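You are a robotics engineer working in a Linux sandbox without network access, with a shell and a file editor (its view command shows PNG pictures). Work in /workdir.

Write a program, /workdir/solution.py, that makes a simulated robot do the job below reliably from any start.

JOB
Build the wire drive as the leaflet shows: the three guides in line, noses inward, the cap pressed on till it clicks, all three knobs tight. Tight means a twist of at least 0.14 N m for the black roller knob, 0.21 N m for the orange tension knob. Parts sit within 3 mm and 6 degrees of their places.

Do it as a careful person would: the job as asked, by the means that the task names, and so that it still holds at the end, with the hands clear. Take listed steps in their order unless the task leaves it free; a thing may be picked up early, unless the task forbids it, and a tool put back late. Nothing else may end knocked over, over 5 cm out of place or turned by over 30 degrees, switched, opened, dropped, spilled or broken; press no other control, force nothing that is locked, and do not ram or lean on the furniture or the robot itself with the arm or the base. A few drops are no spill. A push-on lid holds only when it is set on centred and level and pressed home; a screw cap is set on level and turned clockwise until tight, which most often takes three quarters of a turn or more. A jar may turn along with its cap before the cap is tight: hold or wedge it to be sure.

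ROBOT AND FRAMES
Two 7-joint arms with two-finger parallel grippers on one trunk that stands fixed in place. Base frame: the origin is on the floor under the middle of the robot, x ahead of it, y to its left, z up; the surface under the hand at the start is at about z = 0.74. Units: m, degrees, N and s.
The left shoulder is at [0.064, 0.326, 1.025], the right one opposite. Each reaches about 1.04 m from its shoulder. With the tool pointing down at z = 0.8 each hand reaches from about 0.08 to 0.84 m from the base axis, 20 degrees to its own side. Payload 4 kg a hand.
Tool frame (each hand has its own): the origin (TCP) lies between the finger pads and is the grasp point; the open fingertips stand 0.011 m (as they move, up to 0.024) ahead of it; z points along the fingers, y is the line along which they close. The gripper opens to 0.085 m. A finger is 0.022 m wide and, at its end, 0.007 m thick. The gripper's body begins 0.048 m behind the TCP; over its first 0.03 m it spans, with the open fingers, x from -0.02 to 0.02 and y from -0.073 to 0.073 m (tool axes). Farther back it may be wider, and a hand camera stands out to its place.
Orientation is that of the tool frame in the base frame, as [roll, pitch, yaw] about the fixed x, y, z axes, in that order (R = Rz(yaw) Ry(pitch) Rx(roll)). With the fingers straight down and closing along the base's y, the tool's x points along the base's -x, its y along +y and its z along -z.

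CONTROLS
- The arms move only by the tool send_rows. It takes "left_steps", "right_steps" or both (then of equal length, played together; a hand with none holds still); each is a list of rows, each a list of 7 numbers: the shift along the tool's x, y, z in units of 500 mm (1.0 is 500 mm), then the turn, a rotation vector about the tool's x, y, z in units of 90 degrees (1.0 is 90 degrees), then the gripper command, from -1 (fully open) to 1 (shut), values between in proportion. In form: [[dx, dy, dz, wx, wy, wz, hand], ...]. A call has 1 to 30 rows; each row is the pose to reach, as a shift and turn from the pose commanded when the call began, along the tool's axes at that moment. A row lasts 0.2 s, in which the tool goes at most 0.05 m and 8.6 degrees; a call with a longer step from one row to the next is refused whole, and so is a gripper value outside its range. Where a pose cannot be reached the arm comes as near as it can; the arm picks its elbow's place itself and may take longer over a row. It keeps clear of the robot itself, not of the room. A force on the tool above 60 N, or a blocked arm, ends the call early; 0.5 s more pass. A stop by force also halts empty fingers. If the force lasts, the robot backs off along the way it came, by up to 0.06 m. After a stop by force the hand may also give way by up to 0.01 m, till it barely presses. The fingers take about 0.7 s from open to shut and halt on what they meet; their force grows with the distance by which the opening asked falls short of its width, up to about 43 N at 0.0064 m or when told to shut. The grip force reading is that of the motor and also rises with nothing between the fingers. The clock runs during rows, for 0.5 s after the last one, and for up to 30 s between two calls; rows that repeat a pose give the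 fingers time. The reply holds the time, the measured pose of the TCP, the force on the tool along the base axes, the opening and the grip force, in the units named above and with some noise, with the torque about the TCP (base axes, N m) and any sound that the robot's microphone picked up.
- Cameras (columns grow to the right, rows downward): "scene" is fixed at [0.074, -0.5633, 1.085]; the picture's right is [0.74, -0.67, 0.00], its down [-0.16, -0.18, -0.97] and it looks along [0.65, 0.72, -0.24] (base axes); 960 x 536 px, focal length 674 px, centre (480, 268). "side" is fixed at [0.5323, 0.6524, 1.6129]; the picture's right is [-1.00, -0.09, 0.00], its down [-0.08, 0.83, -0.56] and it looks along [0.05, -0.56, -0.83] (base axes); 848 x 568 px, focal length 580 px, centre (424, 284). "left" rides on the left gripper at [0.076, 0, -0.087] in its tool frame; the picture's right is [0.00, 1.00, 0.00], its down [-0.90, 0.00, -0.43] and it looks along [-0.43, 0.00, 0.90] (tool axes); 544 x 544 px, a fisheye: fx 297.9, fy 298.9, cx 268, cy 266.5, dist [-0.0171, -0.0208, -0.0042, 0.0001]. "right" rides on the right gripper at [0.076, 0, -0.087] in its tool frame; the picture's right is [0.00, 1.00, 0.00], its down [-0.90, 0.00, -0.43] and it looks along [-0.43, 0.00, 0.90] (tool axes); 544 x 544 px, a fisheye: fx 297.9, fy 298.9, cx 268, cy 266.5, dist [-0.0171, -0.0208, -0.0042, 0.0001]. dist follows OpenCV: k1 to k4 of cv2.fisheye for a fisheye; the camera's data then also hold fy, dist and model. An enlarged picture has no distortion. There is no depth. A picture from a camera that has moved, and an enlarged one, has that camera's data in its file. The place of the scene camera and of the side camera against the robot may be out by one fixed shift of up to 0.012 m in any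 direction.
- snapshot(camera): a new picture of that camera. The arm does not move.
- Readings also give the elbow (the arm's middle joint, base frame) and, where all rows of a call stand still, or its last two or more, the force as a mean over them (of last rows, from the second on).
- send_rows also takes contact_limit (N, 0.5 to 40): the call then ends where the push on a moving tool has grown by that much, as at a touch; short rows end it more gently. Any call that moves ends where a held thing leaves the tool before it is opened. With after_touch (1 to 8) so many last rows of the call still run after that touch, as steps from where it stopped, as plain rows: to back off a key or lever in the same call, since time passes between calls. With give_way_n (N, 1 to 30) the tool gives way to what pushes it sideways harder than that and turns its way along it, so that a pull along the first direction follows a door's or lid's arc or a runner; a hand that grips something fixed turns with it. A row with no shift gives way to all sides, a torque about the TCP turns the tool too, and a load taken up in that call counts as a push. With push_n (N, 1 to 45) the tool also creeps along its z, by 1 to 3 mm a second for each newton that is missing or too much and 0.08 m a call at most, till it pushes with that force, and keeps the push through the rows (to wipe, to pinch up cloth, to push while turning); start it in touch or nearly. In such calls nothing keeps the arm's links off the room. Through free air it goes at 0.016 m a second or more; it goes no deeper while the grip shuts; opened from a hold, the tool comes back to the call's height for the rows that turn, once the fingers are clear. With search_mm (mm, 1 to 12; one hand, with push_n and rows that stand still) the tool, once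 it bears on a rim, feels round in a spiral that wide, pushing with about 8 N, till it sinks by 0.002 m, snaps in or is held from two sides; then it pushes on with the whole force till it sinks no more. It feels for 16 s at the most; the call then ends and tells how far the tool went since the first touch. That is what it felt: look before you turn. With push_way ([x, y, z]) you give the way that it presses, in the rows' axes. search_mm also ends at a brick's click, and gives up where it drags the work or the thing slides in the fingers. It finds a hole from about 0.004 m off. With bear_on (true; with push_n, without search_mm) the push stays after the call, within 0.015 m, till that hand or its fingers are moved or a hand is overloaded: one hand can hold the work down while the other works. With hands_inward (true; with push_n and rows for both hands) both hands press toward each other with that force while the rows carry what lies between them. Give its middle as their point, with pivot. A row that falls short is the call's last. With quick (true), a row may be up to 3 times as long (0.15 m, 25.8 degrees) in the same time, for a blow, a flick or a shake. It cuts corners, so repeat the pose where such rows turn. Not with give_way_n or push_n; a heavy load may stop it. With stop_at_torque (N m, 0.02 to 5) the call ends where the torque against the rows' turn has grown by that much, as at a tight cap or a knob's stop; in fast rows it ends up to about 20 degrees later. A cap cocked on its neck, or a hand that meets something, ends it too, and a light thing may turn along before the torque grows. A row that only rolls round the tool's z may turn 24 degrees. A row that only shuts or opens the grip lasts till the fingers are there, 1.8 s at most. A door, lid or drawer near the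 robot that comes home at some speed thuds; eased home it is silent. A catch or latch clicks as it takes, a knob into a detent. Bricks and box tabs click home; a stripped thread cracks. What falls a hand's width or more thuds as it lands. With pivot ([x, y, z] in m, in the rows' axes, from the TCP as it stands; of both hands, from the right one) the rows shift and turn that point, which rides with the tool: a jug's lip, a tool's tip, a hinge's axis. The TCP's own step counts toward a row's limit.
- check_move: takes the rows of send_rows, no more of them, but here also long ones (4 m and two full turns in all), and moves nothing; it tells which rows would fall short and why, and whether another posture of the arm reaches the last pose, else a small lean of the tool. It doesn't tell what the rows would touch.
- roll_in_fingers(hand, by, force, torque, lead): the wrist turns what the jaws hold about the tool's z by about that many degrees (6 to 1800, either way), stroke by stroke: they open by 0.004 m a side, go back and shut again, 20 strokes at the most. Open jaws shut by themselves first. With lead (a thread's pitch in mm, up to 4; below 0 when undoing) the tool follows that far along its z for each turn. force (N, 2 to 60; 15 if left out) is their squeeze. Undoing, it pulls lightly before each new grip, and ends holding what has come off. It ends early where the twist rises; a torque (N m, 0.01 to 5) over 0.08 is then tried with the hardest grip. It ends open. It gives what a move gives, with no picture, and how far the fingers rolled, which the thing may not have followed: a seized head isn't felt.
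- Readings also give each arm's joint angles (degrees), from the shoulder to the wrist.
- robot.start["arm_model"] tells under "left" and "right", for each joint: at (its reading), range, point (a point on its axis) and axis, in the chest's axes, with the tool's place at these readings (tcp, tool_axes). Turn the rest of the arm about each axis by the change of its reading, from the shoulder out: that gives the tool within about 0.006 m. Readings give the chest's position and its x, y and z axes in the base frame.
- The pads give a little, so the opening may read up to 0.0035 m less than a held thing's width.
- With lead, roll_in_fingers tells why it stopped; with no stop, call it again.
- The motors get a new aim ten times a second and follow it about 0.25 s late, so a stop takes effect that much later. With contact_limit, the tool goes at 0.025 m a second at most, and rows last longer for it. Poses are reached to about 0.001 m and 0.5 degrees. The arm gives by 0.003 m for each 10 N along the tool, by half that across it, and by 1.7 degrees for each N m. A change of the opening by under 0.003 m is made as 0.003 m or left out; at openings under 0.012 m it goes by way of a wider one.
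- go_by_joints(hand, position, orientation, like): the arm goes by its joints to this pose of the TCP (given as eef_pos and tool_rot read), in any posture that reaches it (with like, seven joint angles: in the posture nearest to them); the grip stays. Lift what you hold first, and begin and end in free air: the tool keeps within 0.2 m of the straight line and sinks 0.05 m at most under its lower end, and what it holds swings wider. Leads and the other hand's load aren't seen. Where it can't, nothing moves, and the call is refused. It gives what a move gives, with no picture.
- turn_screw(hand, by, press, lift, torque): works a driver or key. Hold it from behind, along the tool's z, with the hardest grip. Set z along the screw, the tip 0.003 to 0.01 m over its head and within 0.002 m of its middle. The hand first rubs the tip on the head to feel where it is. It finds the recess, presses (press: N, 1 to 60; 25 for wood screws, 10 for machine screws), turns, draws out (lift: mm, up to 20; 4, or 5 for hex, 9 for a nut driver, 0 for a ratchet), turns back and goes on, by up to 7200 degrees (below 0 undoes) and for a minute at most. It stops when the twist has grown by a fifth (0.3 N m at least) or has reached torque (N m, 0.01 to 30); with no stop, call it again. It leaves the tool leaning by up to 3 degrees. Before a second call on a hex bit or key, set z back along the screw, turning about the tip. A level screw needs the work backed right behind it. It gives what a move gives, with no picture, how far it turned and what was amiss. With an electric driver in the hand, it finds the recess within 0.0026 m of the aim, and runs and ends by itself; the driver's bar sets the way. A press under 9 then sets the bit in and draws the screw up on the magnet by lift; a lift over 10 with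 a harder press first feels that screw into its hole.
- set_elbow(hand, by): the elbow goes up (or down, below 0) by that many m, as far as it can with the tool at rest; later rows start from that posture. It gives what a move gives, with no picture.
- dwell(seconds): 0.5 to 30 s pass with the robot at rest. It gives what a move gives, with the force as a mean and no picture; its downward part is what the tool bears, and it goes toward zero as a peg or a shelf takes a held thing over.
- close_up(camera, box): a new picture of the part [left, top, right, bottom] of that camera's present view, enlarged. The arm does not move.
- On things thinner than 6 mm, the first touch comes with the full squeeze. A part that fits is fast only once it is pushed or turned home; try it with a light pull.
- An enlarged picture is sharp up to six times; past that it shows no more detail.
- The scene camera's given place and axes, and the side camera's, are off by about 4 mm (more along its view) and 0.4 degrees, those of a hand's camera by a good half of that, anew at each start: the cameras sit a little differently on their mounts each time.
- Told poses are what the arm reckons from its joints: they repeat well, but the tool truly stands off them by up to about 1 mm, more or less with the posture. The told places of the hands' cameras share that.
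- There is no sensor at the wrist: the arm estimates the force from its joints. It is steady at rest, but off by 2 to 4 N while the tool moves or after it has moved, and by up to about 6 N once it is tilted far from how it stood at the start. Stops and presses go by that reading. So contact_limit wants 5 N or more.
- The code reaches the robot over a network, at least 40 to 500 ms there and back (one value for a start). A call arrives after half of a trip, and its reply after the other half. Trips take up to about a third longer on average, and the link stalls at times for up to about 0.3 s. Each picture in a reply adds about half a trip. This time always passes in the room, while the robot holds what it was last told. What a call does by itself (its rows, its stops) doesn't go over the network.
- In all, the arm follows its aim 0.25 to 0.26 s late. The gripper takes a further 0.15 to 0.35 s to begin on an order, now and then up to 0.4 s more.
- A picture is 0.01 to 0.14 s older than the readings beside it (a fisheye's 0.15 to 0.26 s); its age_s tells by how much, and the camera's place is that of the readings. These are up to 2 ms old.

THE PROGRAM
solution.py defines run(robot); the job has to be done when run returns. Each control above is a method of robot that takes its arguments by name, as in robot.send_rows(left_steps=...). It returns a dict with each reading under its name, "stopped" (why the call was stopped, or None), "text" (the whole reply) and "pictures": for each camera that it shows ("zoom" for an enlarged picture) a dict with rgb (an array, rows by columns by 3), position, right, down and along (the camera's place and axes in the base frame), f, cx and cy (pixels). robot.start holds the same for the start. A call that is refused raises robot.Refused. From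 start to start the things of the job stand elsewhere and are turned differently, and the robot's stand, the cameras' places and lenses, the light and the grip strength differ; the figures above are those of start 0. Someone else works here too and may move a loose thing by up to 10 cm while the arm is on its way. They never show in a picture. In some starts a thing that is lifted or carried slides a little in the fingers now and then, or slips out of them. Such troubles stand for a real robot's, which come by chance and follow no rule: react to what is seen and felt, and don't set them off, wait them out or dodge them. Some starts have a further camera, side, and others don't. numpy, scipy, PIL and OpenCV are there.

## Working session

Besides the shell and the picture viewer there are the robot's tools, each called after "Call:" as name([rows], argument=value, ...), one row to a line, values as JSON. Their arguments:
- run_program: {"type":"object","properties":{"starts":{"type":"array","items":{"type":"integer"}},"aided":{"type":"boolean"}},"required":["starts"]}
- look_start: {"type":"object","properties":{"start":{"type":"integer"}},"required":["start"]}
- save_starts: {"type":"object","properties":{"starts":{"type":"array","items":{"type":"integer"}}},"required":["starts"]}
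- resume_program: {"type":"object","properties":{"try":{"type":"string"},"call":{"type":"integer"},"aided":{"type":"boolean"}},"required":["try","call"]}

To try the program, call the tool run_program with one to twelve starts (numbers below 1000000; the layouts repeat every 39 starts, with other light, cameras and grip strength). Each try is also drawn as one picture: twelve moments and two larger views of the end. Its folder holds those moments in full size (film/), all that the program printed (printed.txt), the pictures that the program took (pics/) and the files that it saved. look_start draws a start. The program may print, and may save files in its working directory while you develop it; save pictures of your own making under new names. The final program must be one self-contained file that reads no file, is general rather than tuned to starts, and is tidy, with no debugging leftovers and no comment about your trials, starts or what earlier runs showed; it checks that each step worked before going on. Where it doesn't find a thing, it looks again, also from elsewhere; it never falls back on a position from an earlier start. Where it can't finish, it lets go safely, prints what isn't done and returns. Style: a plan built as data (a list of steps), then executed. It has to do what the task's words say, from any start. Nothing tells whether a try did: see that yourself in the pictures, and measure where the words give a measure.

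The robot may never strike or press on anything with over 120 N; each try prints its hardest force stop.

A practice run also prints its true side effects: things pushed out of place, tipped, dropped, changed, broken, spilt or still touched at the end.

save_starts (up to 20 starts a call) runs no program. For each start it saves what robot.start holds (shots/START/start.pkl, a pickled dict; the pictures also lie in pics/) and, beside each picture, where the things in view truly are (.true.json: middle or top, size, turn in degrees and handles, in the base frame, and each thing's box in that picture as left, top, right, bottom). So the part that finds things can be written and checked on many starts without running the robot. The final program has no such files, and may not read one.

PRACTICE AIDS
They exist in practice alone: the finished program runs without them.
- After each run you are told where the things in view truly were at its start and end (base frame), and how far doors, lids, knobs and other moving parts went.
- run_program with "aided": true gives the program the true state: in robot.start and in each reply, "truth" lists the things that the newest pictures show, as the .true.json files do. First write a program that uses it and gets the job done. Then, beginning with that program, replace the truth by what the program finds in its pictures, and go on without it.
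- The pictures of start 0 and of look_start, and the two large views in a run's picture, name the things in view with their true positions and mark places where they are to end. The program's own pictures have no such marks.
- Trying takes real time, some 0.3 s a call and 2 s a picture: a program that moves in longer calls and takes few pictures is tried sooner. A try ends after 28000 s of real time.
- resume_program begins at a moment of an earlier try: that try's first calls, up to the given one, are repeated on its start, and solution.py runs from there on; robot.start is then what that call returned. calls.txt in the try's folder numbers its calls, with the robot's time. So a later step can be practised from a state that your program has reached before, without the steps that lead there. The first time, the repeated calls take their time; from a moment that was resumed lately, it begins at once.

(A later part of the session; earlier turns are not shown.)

```bash
cd /workdir && ls && ls runs/009_start3 | head -80 && wc runs/009_start3/printed.txt && cut -c1-330 runs/009_start3/printed.txt | head -120
```

```text
__pycache__
build.sh
dev
g1.pkl
g1b.pkl
pics
runs
shots
solution.py
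src
start0
truth0.pkl
calls.txt
film
film.png
pics
printed.txt
solution.py
v001_sight.jpg
v002_inhand.jpg
v003_base.jpg
v004_placed.jpg
v005_sight.jpg
v006_inhand.jpg
v007_base.jpg
v008_placed.jpg
v009_sight.jpg
v010_inhand.jpg
v011_base.jpg
v012_placed.jpg
v013_sight.jpg
v014_inhand.jpg
v015_base.jpg
v016_placed.jpg
v017_sight.jpg
v018_inhand.jpg
v019_base.jpg
v020_placed.jpg
v021_sight.jpg
v022_inhand.jpg
v023_base.jpg
v024_placed.jpg
v025_sight.jpg
v026_inhand.jpg
v027_base.jpg
v028_placed.jpg
v029_sight.jpg
v030_inhand.jpg
v031_base.jpg
v032_placed.jpg
v033_sight.jpg
v034_inhand.jpg
v035_base.jpg
v036_placed.jpg
v037_sight.jpg
v038_inhand.jpg
v039_base.jpg
v040_placed.jpg
v041_sight.jpg
v042_inhand.jpg
v043_base.jpg
v044_placed.jpg
v045_sight.jpg
v046_inhand.jpg
v047_base.jpg
v048_placed.jpg
v049_sight.jpg
v050_inhand.jpg
v051_base.jpg
v052_placed.jpg
v053_sight.jpg
v054_inhand.jpg
v055_base.jpg
v056_placed.jpg
v057_sight.jpg
  145  2066 13111 runs/009_start3/printed.txt
[11] STEP brass pinion 1.6448849057585402 left 0 Grip(heading=0, width=27, tips=2.5)
[28] calibrated left [-0.3  -1.68 -1.5  -0.17  0.09  0.04 -0.7  -1.14 -0.06  0.01  0.01 -0.01] [np.float64(0.72), np.float64(0.74), np.float64(0.71), np.float64(0.7)]
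[32] sight brass pinion 0.06 [-3.65  2.76 -0.03 -0.   -0.    4.84] v001_sight
[39] gripped 27.0 20.5 [-0.7 -0.5  1.6] [-0.15  0.54  0.23  0.1  -0.39 -0.19]
[43] in hand 0.12 [ 0.51  0.83  2.03 -0.32  2.11  0.86] 27.0 v002_inhand
[44] base 0.73 [-0.32 -0.09 -0.01  0.    0.    0.03] v003_base
[47] entry [ 0.18  0.15 -0.19  0.03 -0.15  0.13] [-1.1 -0.3  0. ]
[48] down stopped in row 7 (left hand): the force on the tool changed by as much as was asked; the commanded pose now lies on the row's line, as far along as the tool got [-0.12  0.15 16.81 -0.28 -0.32  0.13] [-1.  -1.9  1. ] {'stopped': "stopped in row 7 (left hand): the force on the tool changed by as much as was asked; the co
[51] placed 0.02 [ 0.32 -0.44  0.04  0.    0.    0.27] v004_placed
[51] STEP white centre guide 0.2750460251932239 left 0 Grip(heading=90, width=14, tips=13)
[56] sight white centre guide 0.84 [ 0.01 -1.1  -0.03 -0.    0.    0.17] v005_sight
[63] gripped 14.1 20.8 [0.2 0.7 0.7] [ 0.49 -1.    0.51  0.13 -0.38  0.03]
[67] in hand 0.73 [ 0.8   0.19  1.5  -0.26  0.38  0.5 ] 14.1 v006_inhand
[68] base 0.7 [ 0.29  0.07  0.05  0.    0.   -0.13] v007_base
[73] entry [ 0.85  0.13  0.23  0.3  -0.29 -0.27] [-1.7 -0.9 -1.3]
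[74] down None [ 0.25  0.23  0.63 -0.19  0.08  0.23] [-3.6  0.4  5.7] {'stopped': None, 'time_s': 103.6}
[77] placed 0.87 [-0.44  0.64 -0.8   0.   -0.    0.78] v008_placed
[77] STEP yellow shaft cap 0.011983370748808113 left 0 Grip(heading=0, width=18, tips=4)
[81] sight yellow shaft cap 0.91 [-0.58 -1.19 -0.21  0.   -0.    0.  ] v009_sight
[88] gripped 17.5 20.8 [-0.1 -0.6  1. ] [-0.22 -0.31  0.09  0.29 -0.09 -0.  ]
[92] in hand 0.84 [-1.5   0.41  2.52 -0.29 -1.29 -0.  ] 17.5 v010_inhand
[93] base 0.68 [-0.13 -0.06  0.1   0.   -0.   -0.01] v011_base
[98] entry [-0.76 -0.07 -0.08 -0.24 -0.01 -0.09] [0.2 1.2 1.7]
[99] down None [ 0.14  0.03  1.62  0.12 -0.2  -0.09] [-0.8  0.2  8.2] {'stopped': None, 'time_s': 135.0}
[100] press [  2.04  -1.37 -14.78  -0.25  -0.45  -0.09] [-7.   3.8 29.9] {'stopped': None, 'time_s': 138.1, 'heard': 'snap'}
[103] placed 0.96 [-0.29  0.12 -1.1  -0.   -0.    0.  ] v012_placed
[103] STEP black drive gear 0.004106476858746077 left 0 Grip(heading=0, width=22, tips=12.5)
[107] sight black drive gear 0.58 [-0.62 -1.12 -0.13 -0.   -0.    0.64] v013_sight
[114] gripped 21.7 20.8 [-0.2  0.6  2.2] [-0.68 -0.08  0.34  0.    0.   -0.34]
[118] in hand 0.5 [ 0.85  0.32 -0.02 -0.14  0.79  0.02] 21.7 v014_inhand
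[119] base 0.72 [-0.17  0.17 -0.14  0.    0.    0.02] v015_base
[124] entry [-0.19  0.67 -0.31 -0.42  0.08 -0.03] [-2.5 -1.4 -0.7]
[125] down None [ 0.21 -0.53  0.39  0.03  0.07 -0.03] [-0.8 -2.9  4.1] {'stopped': None, 'time_s': 170.7}
[128] placed 0.56 [-0.07 -0.44 -0.5  -0.01 -0.03 -0.56] v016_placed
[128] STEP black drive gear 0.004318694258332982 left 0 Grip(heading=0, width=22, tips=12.5)
[132] sight black drive gear 0.6 [ 0.2  -1.74 -0.22  0.   -0.    0.52] v017_sight
[139] gripped 22.0 20.7 [-1.5  0.   0. ] [-0.3  -0.46  0.34  0.27  0.14  0.18]
[143] in hand 0.41 [ 1.35  0.34  1.05 -0.32  0.51  1.43] 22.0 v018_inhand
[144] base 0.71 [-0.12 -0.32  0.04  0.   -0.    0.  ] v019_base
[149] entry [ 0.54  0.35 -0.24  0.08 -0.05  0.16] [-1.7  0.7 -1.5]
[150] down None [ 0.74 -0.25  1.46  0.13 -0.18  0.26] [-1.9 -1.7  3.6] {'stopped': None, 'time_s': 205.8}
[153] placed 0.53 [-0.14  0.4  -0.79 -0.02 -0.03  0.15] v020_placed
[153] STEP grooved feed roller 0.6490370616309737 left 0 Grip(heading=0, width=38, tips=2.5)
[157] sight grooved feed roller 0.84 [-0.14 -1.12 -0.02 -0.    0.    0.  ] v021_sight
[164] gripped 37.6 20.7 [-1.6 -1.4  0.4] [ 0.24 -0.28  0.06  0.01 -0.2  -0.1 ]
[168] in hand 0.72 [-1.16  0.3   1.23 -0.14  0.12 -0.  ] 37.6 v022_inhand
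[169] base 0.74 [ 0.49  0.37  0.29  0.    0.   -0.05] v023_base
[174] entry [ 0.6   0.11  0.11 -0.07  0.29  0.09] [0.4 0.7 0.8]
[175] down None [ 0.2   0.21 -0.09  0.01  0.18  0.09] [0.1 0.1 3.3] {'stopped': None, 'time_s': 238.0}
[178] placed 0.78 [-0.65  0.41 -1.46 -0.   -0.    0.  ] v024_placed
[178] STEP grooved feed roller 0.6212869279254606 left 0 Grip(heading=0, width=38, tips=2.5)
[183] sight grooved feed roller 0.81 [-0.11 -1.83 -0.16 -0.    0.    0.  ] v025_sight
[190] gripped 37.6 20.2 [-0.5  0.9 -0.8] [ 0.31 -0.07 -0.74  0.43  0.11 -0.  ]
[196] in hand 0.71 [-1.46  0.35  0.53 -0.46  0.38 -0.01] 37.6 v026_inhand
[197] base 0.76 [-0.13 -0.06  0.06  0.   -0.    0.03] v027_base
[202] entry [ 0.25 -0.08 -0.33 -0.16 -0.01  0.08] [-1.1 -0.3 -2.1]
[203] down None [-0.45  0.72 -0.63 -0.17 -0.15  0.08] [-0.4 -1.7  2.3] {'stopped': None, 'time_s': 273.9}
[206] placed 0.82 [-0.62  0.83 -1.75 -0.   -0.    0.  ] v028_placed
[206] STEP black roller knob 0.17601487859574233 left 0 Grip(heading=22.5, width=25, tips=10)
[210] sight black roller knob 0.79 [-1.1  -1.   -0.09 -0.    0.    0.51] v029_sight
[217] gripped 25.8 21.1 [-0.2  0.6 -1.5] [-0.5   0.7   0.1  -0.1   0.2   0.19]
[222] in hand 0.77 [ 0.61  0.28  0.65 -0.04  0.13  0.25] 25.8 v030_inhand
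[223] base 0.71 [ 0.11  0.18 -0.34  0.   -0.   -0.04] v031_base
[228] entry [ 0.18  0.08 -0.32  0.3  -0.4  -0.28] [ 1.2 -0.5  0.2]
[229] down stopped in row 6 (left hand): the force on the tool changed by as much as was asked; the commanded pose now lies on the row's line, as far along as the tool got [-0.32 -0.12  6.58 -0.09 -0.08  0.22] [-0.9 -0.7  2. ] {'stopped': "stopped in row 6 (left hand): the force on the tool changed by as much as was asked; the c
[230] roll [   0.48   -0.32    5.28   -0.08    0.59 -179.98] 38.800000000000004 {'stopped': None, 'time_s': 372.0, 'fingers rolled': 900.0, 'strokes': 6}
[231] roll [  0.68  -0.82   4.58   0.18  -0.71 179.81] 38.800000000000004 {'stopped': None, 'time_s': 431.8, 'fingers rolled': 720.0, 'strokes': 5}
[232] roll [   0.18   -1.02    3.88    0.79    0.26 -112.88] 38.800000000000004 {'stopped': 'the twist at the wrist rose to the torque asked for', 'time_s': 485.2, 'fingers rolled': 502.0, 'strokes': 5}
[235] placed 0.75 [-0.12  0.53 -0.14 -0.01  0.    0.18] v032_placed
[235] STEP black roller knob 0.5501281984795239 right 0 Grip(heading=22.5, width=25, tips=10)
[258] calibrated right [-4.7   0.37  2.54 -0.11  0.26  0.15 -0.52  0.88  0.25 -0.    0.01 -0.41] [np.float64(0.77), np.float64(0.81), np.float64(0.77), np.float64(0.76)]
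[262] sight black roller knob 0.89 [-1.28  0.44  0.27 -0.   -0.    0.25] v033_sight
[269] gripped 25.8 20.7 [ 0.6 -0.3  0.4] [-0.32  0.06 -0.6  -0.14 -0.01  0.35]
[274] in hand 0.8 [-0.34 -0.02 -0.45 -0.43 -0.2  -0.41] 25.8 v034_inhand
[275] base 0.71 [ 0.23  0.54  0.2   0.    0.   -0.02] v035_base
[280] entry [ 0.18  0.03 -0.1  -0.36  0.09 -0.25] [0.3 0.8 0.2]
[281] down stopped in row 6 (right hand): the force on the tool changed by as much as was asked; the commanded pose now lies on the row's line, as far along as the tool got [-0.22 -0.27  5.5   0.05 -0.1   0.25] [-1.5 -1.2  1.1] {'stopped': "stopped in row 6 (right hand): the force on the tool changed by as much as was asked; the
[282] roll [  0.08  -0.47   2.4    0.84   0.22 179.75] 38.800000000000004 {'stopped': None, 'time_s': 615.6, 'fingers rolled': 900.0, 'strokes': 6}
[283] roll [  0.38  -0.07   0.1    1.01  -0.25 179.95] 38.800000000000004 {'stopped': None, 'time_s': 674.9, 'fingers rolled': 720.0, 'strokes': 5}
[284] roll [   0.08    0.33   -1.1    -0.34    0.53 -122.34] 38.800000000000004 {'stopped': 'the twist at the wrist rose to the torque asked for', 'time_s': 728.9, 'fingers rolled': 502.0, 'strokes': 5}
[287] placed 0.82 [0.62 0.35 0.26 0.   0.01 4.39] v036_placed
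[287] STEP geared pressure roller 0.6803042852425432 right 0 Grip(heading=0, width=38, tips=12.5)
[291] sight geared pressure roller 0.64 [-1.43  1.11 -0.66 -0.   -0.   -0.25] v037_sight
[298] gripped 37.6 20.8 [-0.6  0.4 -1.1] [-0.67  0.69  0.46  0.1  -0.01  0.45]
[303] in hand 0.65 [ 0.37 -0.16  0.9  -0.18 -0.18  0.21] 37.6 v038_inhand
[304] base 0.79 [ 0.25 -1.03  0.15 -0.    0.    0.1 ] v039_base
[309] entry [ 0.14 -1.17  0.66  0.17 -0.09 -0.05] [ 0.4 -0.3 -1.4]
[310] down None [-0.36  0.33 -0.24  0.21  0.01 -0.05] [-0.8 -0.4  2.7] {'stopped': None, 'time_s': 765.0}
[313] placed 0.6 [-0.16  0.1  -1.51  0.   -0.    0.27] v040_placed
[313] STEP geared pressure roller 0.14109618302091592 right 0 Grip(heading=0, width=38, tips=12.5)
[317] sight geared pressure roller 0.7 [-1.32  0.18 -0.23  0.   -0.   -0.17] v041_sight
[324] gripped 37.199999999999996 21.1 [-0.1  0.4 -0.4] [-0.08  0.42  0.26  0.25 -0.33 -0.13]
[329] in hand 0.65 [-0.59 -0.13  0.75 -0.16 -0.38  0.11] 37.199999999999996 v042_inhand
[330] base 0.68 [-0.43  0.79  0.54 -0.   -0.    0.01] v043_base
[335] entry [-0.92  0.05  0.87  0.34 -0.04  0.1 ] [ 0.1  0.  -1.1]
[336] down None [ 0.28  0.15 -0.73 -0.11  0.18 -0.4 ] [-2.  -1.3  2.1] {'stopped': None, 'time_s': 798.9}
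[339] placed 0.49 [-0.02 -0.51 -1.88  0.   -0.01 -0.59] v044_placed
[339] STEP blue inlet guide 0.3196843098089937 right 0 Grip(heading=90, width=18, tips=14)
[345] sight blue inlet guide 0.89 [-0.54 -0.17  0.18 -0.   -0.   -0.1 ] v045_sight
[350] gripped 17.9 21.3 [ 0.4 -0.8  0. ] [ 0.12 -0.22 -0.21  0.14 -0.28 -0.4 ]
[354] in hand 0.82 [-0.95 -0.17  1.55 -0.11  1.62  0.26] 17.9 v046_inhand
[355] base 0.81 [ 0.09 -0.18 -0.42  0.    0.   -0.09] v047_base
[360] entry [-0.32 -0.02 -0.36 -0.28  0.12 -0.19] [-0.2 -0.5 -1.1]
[361] down None [-0.42 -0.22 -1.16  0.07 -0.07  0.31] [-0.7 -0.9  1.3] {'stopped': None, 'time_s': 833.5}
[364] placed 0.85 [-0.05 -0.7  -0.39 -0.   -0.    0.01] v048_placed
[364] STEP brass outlet guide 0.6415828543196253 right 0 Grip(heading=90, width=18, tips=14)
[368] sight brass outlet guide 0.86 [-0.59  1.46  0.1  -0.    0.   -0.29] v049_sight
[375] gripped 17.9 21.0 [-0.2 -0.1  0.5] [-0.19 -0.03  0.29  0.31 -0.08  0.09]
[379] in hand 0.86 [-0.93 -0.06  0.56 -0.4  -0.43  0.16] 17.9 v050_inhand
[380] base 0.79 [ 0.6   0.2  -0.03  0.   -0.   -0.04] v051_base
[385] entry [-0.33  0.53 -0.07  0.21 -0.03  0.04] [ 0.3 -0.2 -1.2]
[386] down None [-0.33  0.23 -0.57  0.13  0.24  0.14] [-0.6  2.4  1.2] {'stopped': None, 'time_s': 866.2}
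[389] placed 0.8 [ 0.09 -0.17  0.2  -0.01 -0.   -0.06] v052_placed
[389] STEP red pressure bridge 0.6582849864992835 right 0 Grip(heading=90, width=10.5, tips=10.5)
[393] sight red pressure bridge 0.89 [-1.36  0.48  0.19 -0.   -0.   -0.33] v053_sight
[400] gripped 9.9 20.5 [-0.7 -0.5 -0.1] [-0.45  0.01 -0.6  -0.05 -0.22  0.03]
[405] in hand 0.78 [ 0.37 -0.3  -0.82 -0.14  0.36  0.37] 9.9 v054_inhand
[406] base 0.78 [-0.26 -0.53 -0.17 -0.    0.    0.19] v055_base
[411] entry [ 0.3  -1.04 -0.25 -0.24 -0.02  0.16] [ 0.  -0.6 -0.6]
[412] down None [ 0.4   0.16 -0.55  0.43 -0.03  0.06] [ 1.9 -1.2 -0.1] {'stopped': None, 'time_s': 900.4}
```

```bash
cd /workdir && wc -l src/* dev/* && cat src/a_head.py src/b_shape.py src/c_parts.py
```

```text
   71 src/a_head.py
  111 src/b_shape.py
   96 src/c_parts.py
  134 src/d_view.py
  190 src/e_arm.py
   40 src/f_plan.py
  189 src/h_job.py
   13 dev/aid.py
   36 dev/dbg.py
   64 dev/g1.py
   64 dev/g1b.py
   52 dev/g2.py
   54 dev/geo.py
    8 dev/tile.py
   11 dev/x1.py
   31 dev/x2.py
   35 dev/x3.py
   19 dev/x4.py
   67 dev/xlib.py
 1285 total
"""Builds the wire drive of the leaflet with two arms and their hand cameras.

Lengths are in mm and angles in degrees. A pose is a 4 x 4 matrix in the robot's base frame, unless its
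name says otherwise. Things are found by fitting the edges of their models to enlarged pictures.
"""
from collections import namedtuple
from itertools import product

import cv2
import numpy as np
from scipy.spatial.transform import Rotation

# ---------------------------------------------------------------- poses


def shift(x=0.0, y=0.0, z=0.0):
    T = np.eye(4)
    T[:3, 3] = x, y, z
    return T


def turn(x=0.0, y=0.0, z=0.0):
    T = np.eye(4)
    T[:3, :3] = Rotation.from_rotvec([x, y, z], degrees=True).as_matrix()
    return T


def inv(T):
    return np.linalg.inv(T)


def apply(T, points):
    return np.asarray(points, float) @ T[:3, :3].T + T[:3, 3]


def nudged(T, d):
    """T shifted by d[:3] and turned about its own origin by d[3:], both along the base axes."""
    N = turn(*d[3:]) @ T
    N[:3, 3] = T[:3, 3] + d[:3]
    return N


def rotvec(T):
    return Rotation.from_matrix(T[:3, :3]).as_rotvec(degrees=True)


def gap(A, B):
    """The nudge that takes A to B."""
    return np.r_[B[:3, 3] - A[:3, 3], rotvec(B @ inv(A))]


def norm(v):
    return np.linalg.norm(v, axis=-1)


def unit(v):
    return v / (norm(v)[..., None] + 1e-12)


def wrap(angle, period=360.0):
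    return (angle + period / 2) % period - period / 2


def heading(T):
    return np.degrees(np.arctan2(T[1, 0], T[0, 0]))


def lean(T):
    return np.degrees(np.arccos(np.clip(T[2, 2], -1, 1)))


# ---------------------------------------------------------------- models


class Shape:
    """A thing's edges (point and tangent) and its solids (upright cylinders and boxes), in its own frame."""

    def __init__(self, spacing=1.2):
        self.spacing = spacing
        self.curves, self.teeth, self.blurred, self.cones, self.cylinders, self.boxes = [], [], [], [], [], []

    def _line(self, a, b):
        a, b = np.array(a, float), np.array(b, float)
        n = max(1, int(norm(b - a) / self.spacing))
        along = (np.arange(n)[:, None] + 1.0) / (n + 1)
        return np.c_[a + (b - a) * along, np.tile(unit(b - a), (n, 1))]

    def _circle(self, r, z, x=0.0, y=0.0, lobes=0, depth=0.0):
        n = max(16, int(2 * np.pi * r / self.spacing), 6 * lobes)
        a = (np.arange(n) + 0.5) * 2 * np.pi / n
        r, dr = r - depth * (1 - np.cos(lobes * a)) / 2, -depth * lobes * np.sin(lobes * a) / 2
        c, s = np.cos(a), np.sin(a)
        return np.c_[x + r * c, y + r * s, np.full(n, z), unit(np.c_[dr * c - r * s, dr * s + r * c, np.zeros(n)])]

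    def ring(self, r, z, x=0.0, y=0.0):
        self.curves.append(self._circle(r, z, x, y))
        return self

    def outline(self, corners, z):
        for a, b in zip(corners, corners[1:] + corners[:1]):
            self.curves.append(self._line((*a, z), (*b, z)))
        return self

    def rectangle(self, x0, x1, y0, y1, z):
        return self.outline([(x0, y0), (x1, y0), (x1, y1), (x0, y1)], z)

    def lathe(self, profile, x=0.0, y=0.0):
        """A turned part; the profile lists (radius, height) from the bottom up."""
        for r, z in profile:
            self.ring(r, z, x, y)
        for (r0, z0), (r1, z1) in zip(profile, profile[1:]):
            if z1 > z0:
                self.cylinders.append((x, y, min(r0, r1), z0, z1))
            if z1 > z0 + 2:
                self.cones.append(((x, y, z0), (x, y, z1), r0, r1))
        return self

    def star(self, r, z0, z1, lobes, depth):
        """A gear or a lobed grip. From afar its outline is a circle."""
        self.teeth.append(self._circle(r, z1, lobes=lobes, depth=depth))
        self.blurred += [self._circle(r - depth / 2, z) for z in (z0, z1)]
        self.cylinders.append((0, 0, r - depth / 2, z0, z1))
        return self

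    def block(self, x0, x1, y0, y1, z0, z1):
        self.rectangle(x0, x1, y0, y1, z0).rectangle(x0, x1, y0, y1, z1)
        self.curves += [self._line((x, y, z0), (x, y, z1)) for x, y in product((x0, x1), (y0, y1))]
        return self.solid(x0, x1, y0, y1, z0, z1)

    def solid(self, *bounds):
        self.boxes.append(bounds)
        return self

    def rod(self, profile, z):
        """A round bar along x at height z; the profile lists (radius, x)."""
        for (r0, x0), (r1, x1) in zip(profile, profile[1:]):
            self.cones.append(((x0, 0, z), (x1, 0, z), r0, r1))
            r = 0.7 * min(r0, r1)
            self.solid(min(x0, x1), max(x0, x1), -r, r, z - r, z + r)
        end = self._circle(profile[-1][0], 0)
        self.curves.append(end[:, [2, 0, 1, 5, 3, 4]] + [profile[-1][1], 0, z, 0, 0, 0])
        return self

    def edges(self, eye, sharp):
        found = self.curves + (self.teeth if sharp else self.blurred)
        for a, b, ra, rb in self.cones:
            a, b = np.array(a, float), np.array(b, float)
            axis = unit(b - a)
            to_eye = eye - a - axis * ((eye - a) @ axis)
            s = min(ra / (norm(to_eye) + 1e-9), 1.0)
            for side in (-1, 1):
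                out = side * np.sqrt(1 - s * s) * np.cross(axis, unit(to_eye)) + s * unit(to_eye)
                found.append(self._line(a + ra * out, b + rb * out))
        return np.vstack(found)

    def hides(self, points, eye, skin=0.15):
        """Which points lie behind this thing's solids, seen from the eye."""
        d = eye - points
        d[abs(d) < 1e-9] = 1e-9
        hidden = np.zeros(len(points), bool)
        for x, y, r, z0, z1 in self.cylinders:
            q = points[:, :2] - (x, y)
            a, b = (d[:, :2] ** 2).sum(1), (q * d[:, :2]).sum(1)
            root = np.sqrt(np.maximum(b * b - a * ((q ** 2).sum(1) - (r - skin) ** 2), 0))
            t0, t1 = np.sort([(z0 + skin - points[:, 2]) / d[:, 2], (z1 - skin - points[:, 2]) / d[:, 2]], axis=0)
            hidden |= np.maximum(np.maximum((-b - root) / a, t0), 0) < np.minimum(np.minimum((root - b) / a, t1), 1)
        for box in self.boxes:
            t0, t1 = np.sort([(np.add(box[0::2], skin) - points) / d, (np.add(box[1::2], -skin) - points) / d], axis=0)
            hidden |= np.maximum(t0.max(1), 0) < np.minimum(t1.min(1), 1)
        return hidden

    def distance(self, points):
        """How far each point is from the solids (below 0 inside)."""
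        best = np.full(len(points), np.inf)
        outs = [np.c_[norm(points[:, :2] - (x, y)) - r, np.maximum(z0 - points[:, 2], points[:, 2] - z1)]
                for x, y, r, z0, z1 in self.cylinders]
        outs += [np.maximum(box[0::2] - points, points - box[1::2]) for box in self.boxes]
        for out in outs:
            best = np.minimum(best, norm(np.maximum(out, 0)) + np.minimum(out.max(1), 0))
        return best


# ---------------------------------------------------------------- the kit

TABLE = 740.0
PLATE = 78.0  # the top of the base's plate over the table


def base_shape():
    """The origin is on the plate's top in the middle of the wire's line; x runs with the wire."""
    base = Shape(1.6).rectangle(-94.1, 94.1, -64.1, 68.8, -1.3).rectangle(-70.1, -20.05, -62.2, -50.1, 0)
    base.solid(-95, 95, -65, 70, -PLATE, -3).solid(-92, 92, -62, 67, -3, 0)
    base.lathe([(3, 0), (3, 12.4), (2, 13.9)]).lathe([(5, 0), (5, 18), (3.8, 19.9)], 0, -36)
    base.lathe([(8, 0), (8, 22.5), (3.9, 22.5), (3.9, 36.8), (3, 38.5)], 0, 52)
    for side in (-1, 1):
        base.ring(5.55, 0.15, side * 80, -52.2).ring(5.55, 0.15, side * 80, 56.9)
        base.lathe([(5, 0), (5, 20.6), (3.8, 22.5), (3, 22.5), (3, 28), (2, 29.5)], side * 30, -20)
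        base.lathe([(4, 0), (4, 29.7), (2.8, 31.5)], side * 30, 20)
        x = side * 72
        base.rectangle(x - 10.3, x + 10.3, -12.2, 12.2, 8.4).rectangle(x - 7.4, x + 7.4, -9.45, 9.45, 8.4)
        base.solid(x - 10.3, x + 10.3, -12.2, 12.2, 0, 8.4)
    return base


def end_guide_shape():
    return Shape().block(-6.75, 6.75, -8.8, 8.8, 0.3, 31.9).rod([(4, 7), (4, 17), (1.8, 26)], 16)


def bridge_shape():
    corners = [(-42, -11), (42, -11), (42, 11), (12, 11), (12, 44), (-12, 44), (-12, 11), (-42, 11)]
    bridge = Shape().outline(corners, 0).outline(corners, 8).solid(-42, 42, -11, 11, 0, 8).solid(-12, 12, 0, 44, 0, 8)
    return bridge.ring(4.6, 8, -30, 0).ring(4.6, 8, 30, 0).ring(4.6, 8, 0, 32).block(-16.6, 16.6, -5.2, 5.2, 8, 19.7)


# A grip: the heading of the line of closing in the part's frame, the width there, the height of the fingertips.
Grip = namedtuple("Grip", "heading width tips")
# A kind of part: it looks the same after a turn of 360 / folds degrees (0: after any turn).
Kind = namedtuple("Kind", "name colour shape radius height folds grips")

BASE = base_shape()
CENTRE_GUIDE = Kind(
    "white centre guide", "white",
    Shape().lathe([(7, 0), (7, 29.3)]).rod([(2, 7), (2, 10.4)], 16.3).rod([(2, -7), (2, -10.4)], 16.3),
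    8, 30, 2, [Grip(90, 14, 13), Grip(60, 14, 13), Grip(120, 14, 13), Grip(0, 14, 20.5)])
PINION = Kind(
    "brass pinion", "brass", Shape().ring(5.3, 10).star(14.3, 0, 10, 28, 1.8), 14, 10, 28, [Grip(0, 27, 2.5)])
CAP = Kind(
    "yellow shaft cap", "yellow", Shape().lathe([(9, 0), (9, 14.8)]), 9, 16, 0, [Grip(0, 18, 4)])
DRIVE_GEAR = Kind(
    "black drive gear", "black",
    Shape().ring(5.3, 22).lathe([(11, 10), (11, 21), (10, 22)]).star(20.6, 0, 10, 40, 1.6),
    20, 22, 40, [Grip(0, 22, 12.5)])
FEED_ROLLER = Kind(
    "grooved feed roller", "steel", Shape().ring(11.3, 11.4).ring(12, 12).lathe([(19, 0.5), (19, 11.4), (18.4, 12)]),
    19, 12, 0, [Grip(0, 38, 2.5)])
ROLLER_KNOB = Kind(
    "black roller knob", "black", Shape().ring(3.3, 23).lathe([(13.5, 0), (13.5, 2.2)]).star(13.1, 8, 23, 8, 2.3),
    13.5, 23, 8, [Grip(22.5, 25, 10)])
PRESSURE_ROLLER = Kind(
    "geared pressure roller", "steel",
    Shape().ring(4.3, 21.4).ring(5, 22).lathe([(19, 10), (19, 21.4), (18.4, 22)]).star(20.7, 0, 10, 40, 1.5),
    20, 22, 40, [Grip(0, 38, 12.5)])
INLET_GUIDE = Kind("blue inlet guide", "blue", end_guide_shape(), 13, 32, 1, [Grip(90, 18, 14), Grip(0, 14, 22.5)])
OUTLET_GUIDE = Kind("brass outlet guide", "brass", end_guide_shape(), 13, 32, 1, INLET_GUIDE.grips)
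BRIDGE = Kind("red pressure bridge", "red", bridge_shape(), 44, 20, 1, [Grip(90, 10.5, 10.5)])
TENSION_KNOB = Kind(
    "orange tension knob", "orange", Shape().ring(4.3, 34).lathe([(8.5, 0), (8.5, 12)]).star(14.6, 12, 34, 10, 2.3),
    14.5, 34, 10, [Grip(18, 28, 18)])

# A step: the part, how it is fixed, its seat on the base, the height over the seat at which it meets its
# post or socket, and for a knob the thread's pitch and the twist (N m) at which it is tight.
Step = namedtuple("Step", "kind action seat entry pitch tight", defaults=(0, 0))

PLAN = [
    Step(PINION, "set", shift(0, -36, 0), 20),
    Step(CENTRE_GUIDE, "set", shift(0, 0, 0), 14),
    Step(CAP, "press", shift(0, -36, 10), 10),
    Step(DRIVE_GEAR, "set", shift(-30, -20, 0), 29.5),
    Step(DRIVE_GEAR, "set", shift(30, -20, 0), 29.5),
    Step(FEED_ROLLER, "set", shift(-30, -20, 10), 19.5),
    Step(FEED_ROLLER, "set", shift(30, -20, 10), 19.5),
    Step(ROLLER_KNOB, "screw", shift(-30, -20, 22.5), 7, 1.0, 0.14),
    Step(ROLLER_KNOB, "screw", shift(30, -20, 22.5), 7, 1.0, 0.14),
    Step(PRESSURE_ROLLER, "set", shift(-30, 20, 0), 31.5),
    Step(PRESSURE_ROLLER, "set", shift(30, 20, 0), 31.5),
    Step(INLET_GUIDE, "set", shift(-72, 0, 0), 8.5),
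    Step(OUTLET_GUIDE, "set", shift(72, 0, 0) @ turn(z=180), 8.5),
    Step(BRIDGE, "set", shift(0, 20, 22.5), 16),
    Step(TENSION_KNOB, "screw", shift(0, 52, 30.5), 8, 1.25, 0.21),
]


def likenesses(kind):
    """The turns about its axis that leave a part looking the same."""
    folds = kind.folds or 36
    return [turn(z=360 * k / folds) for k in range(folds)]
```

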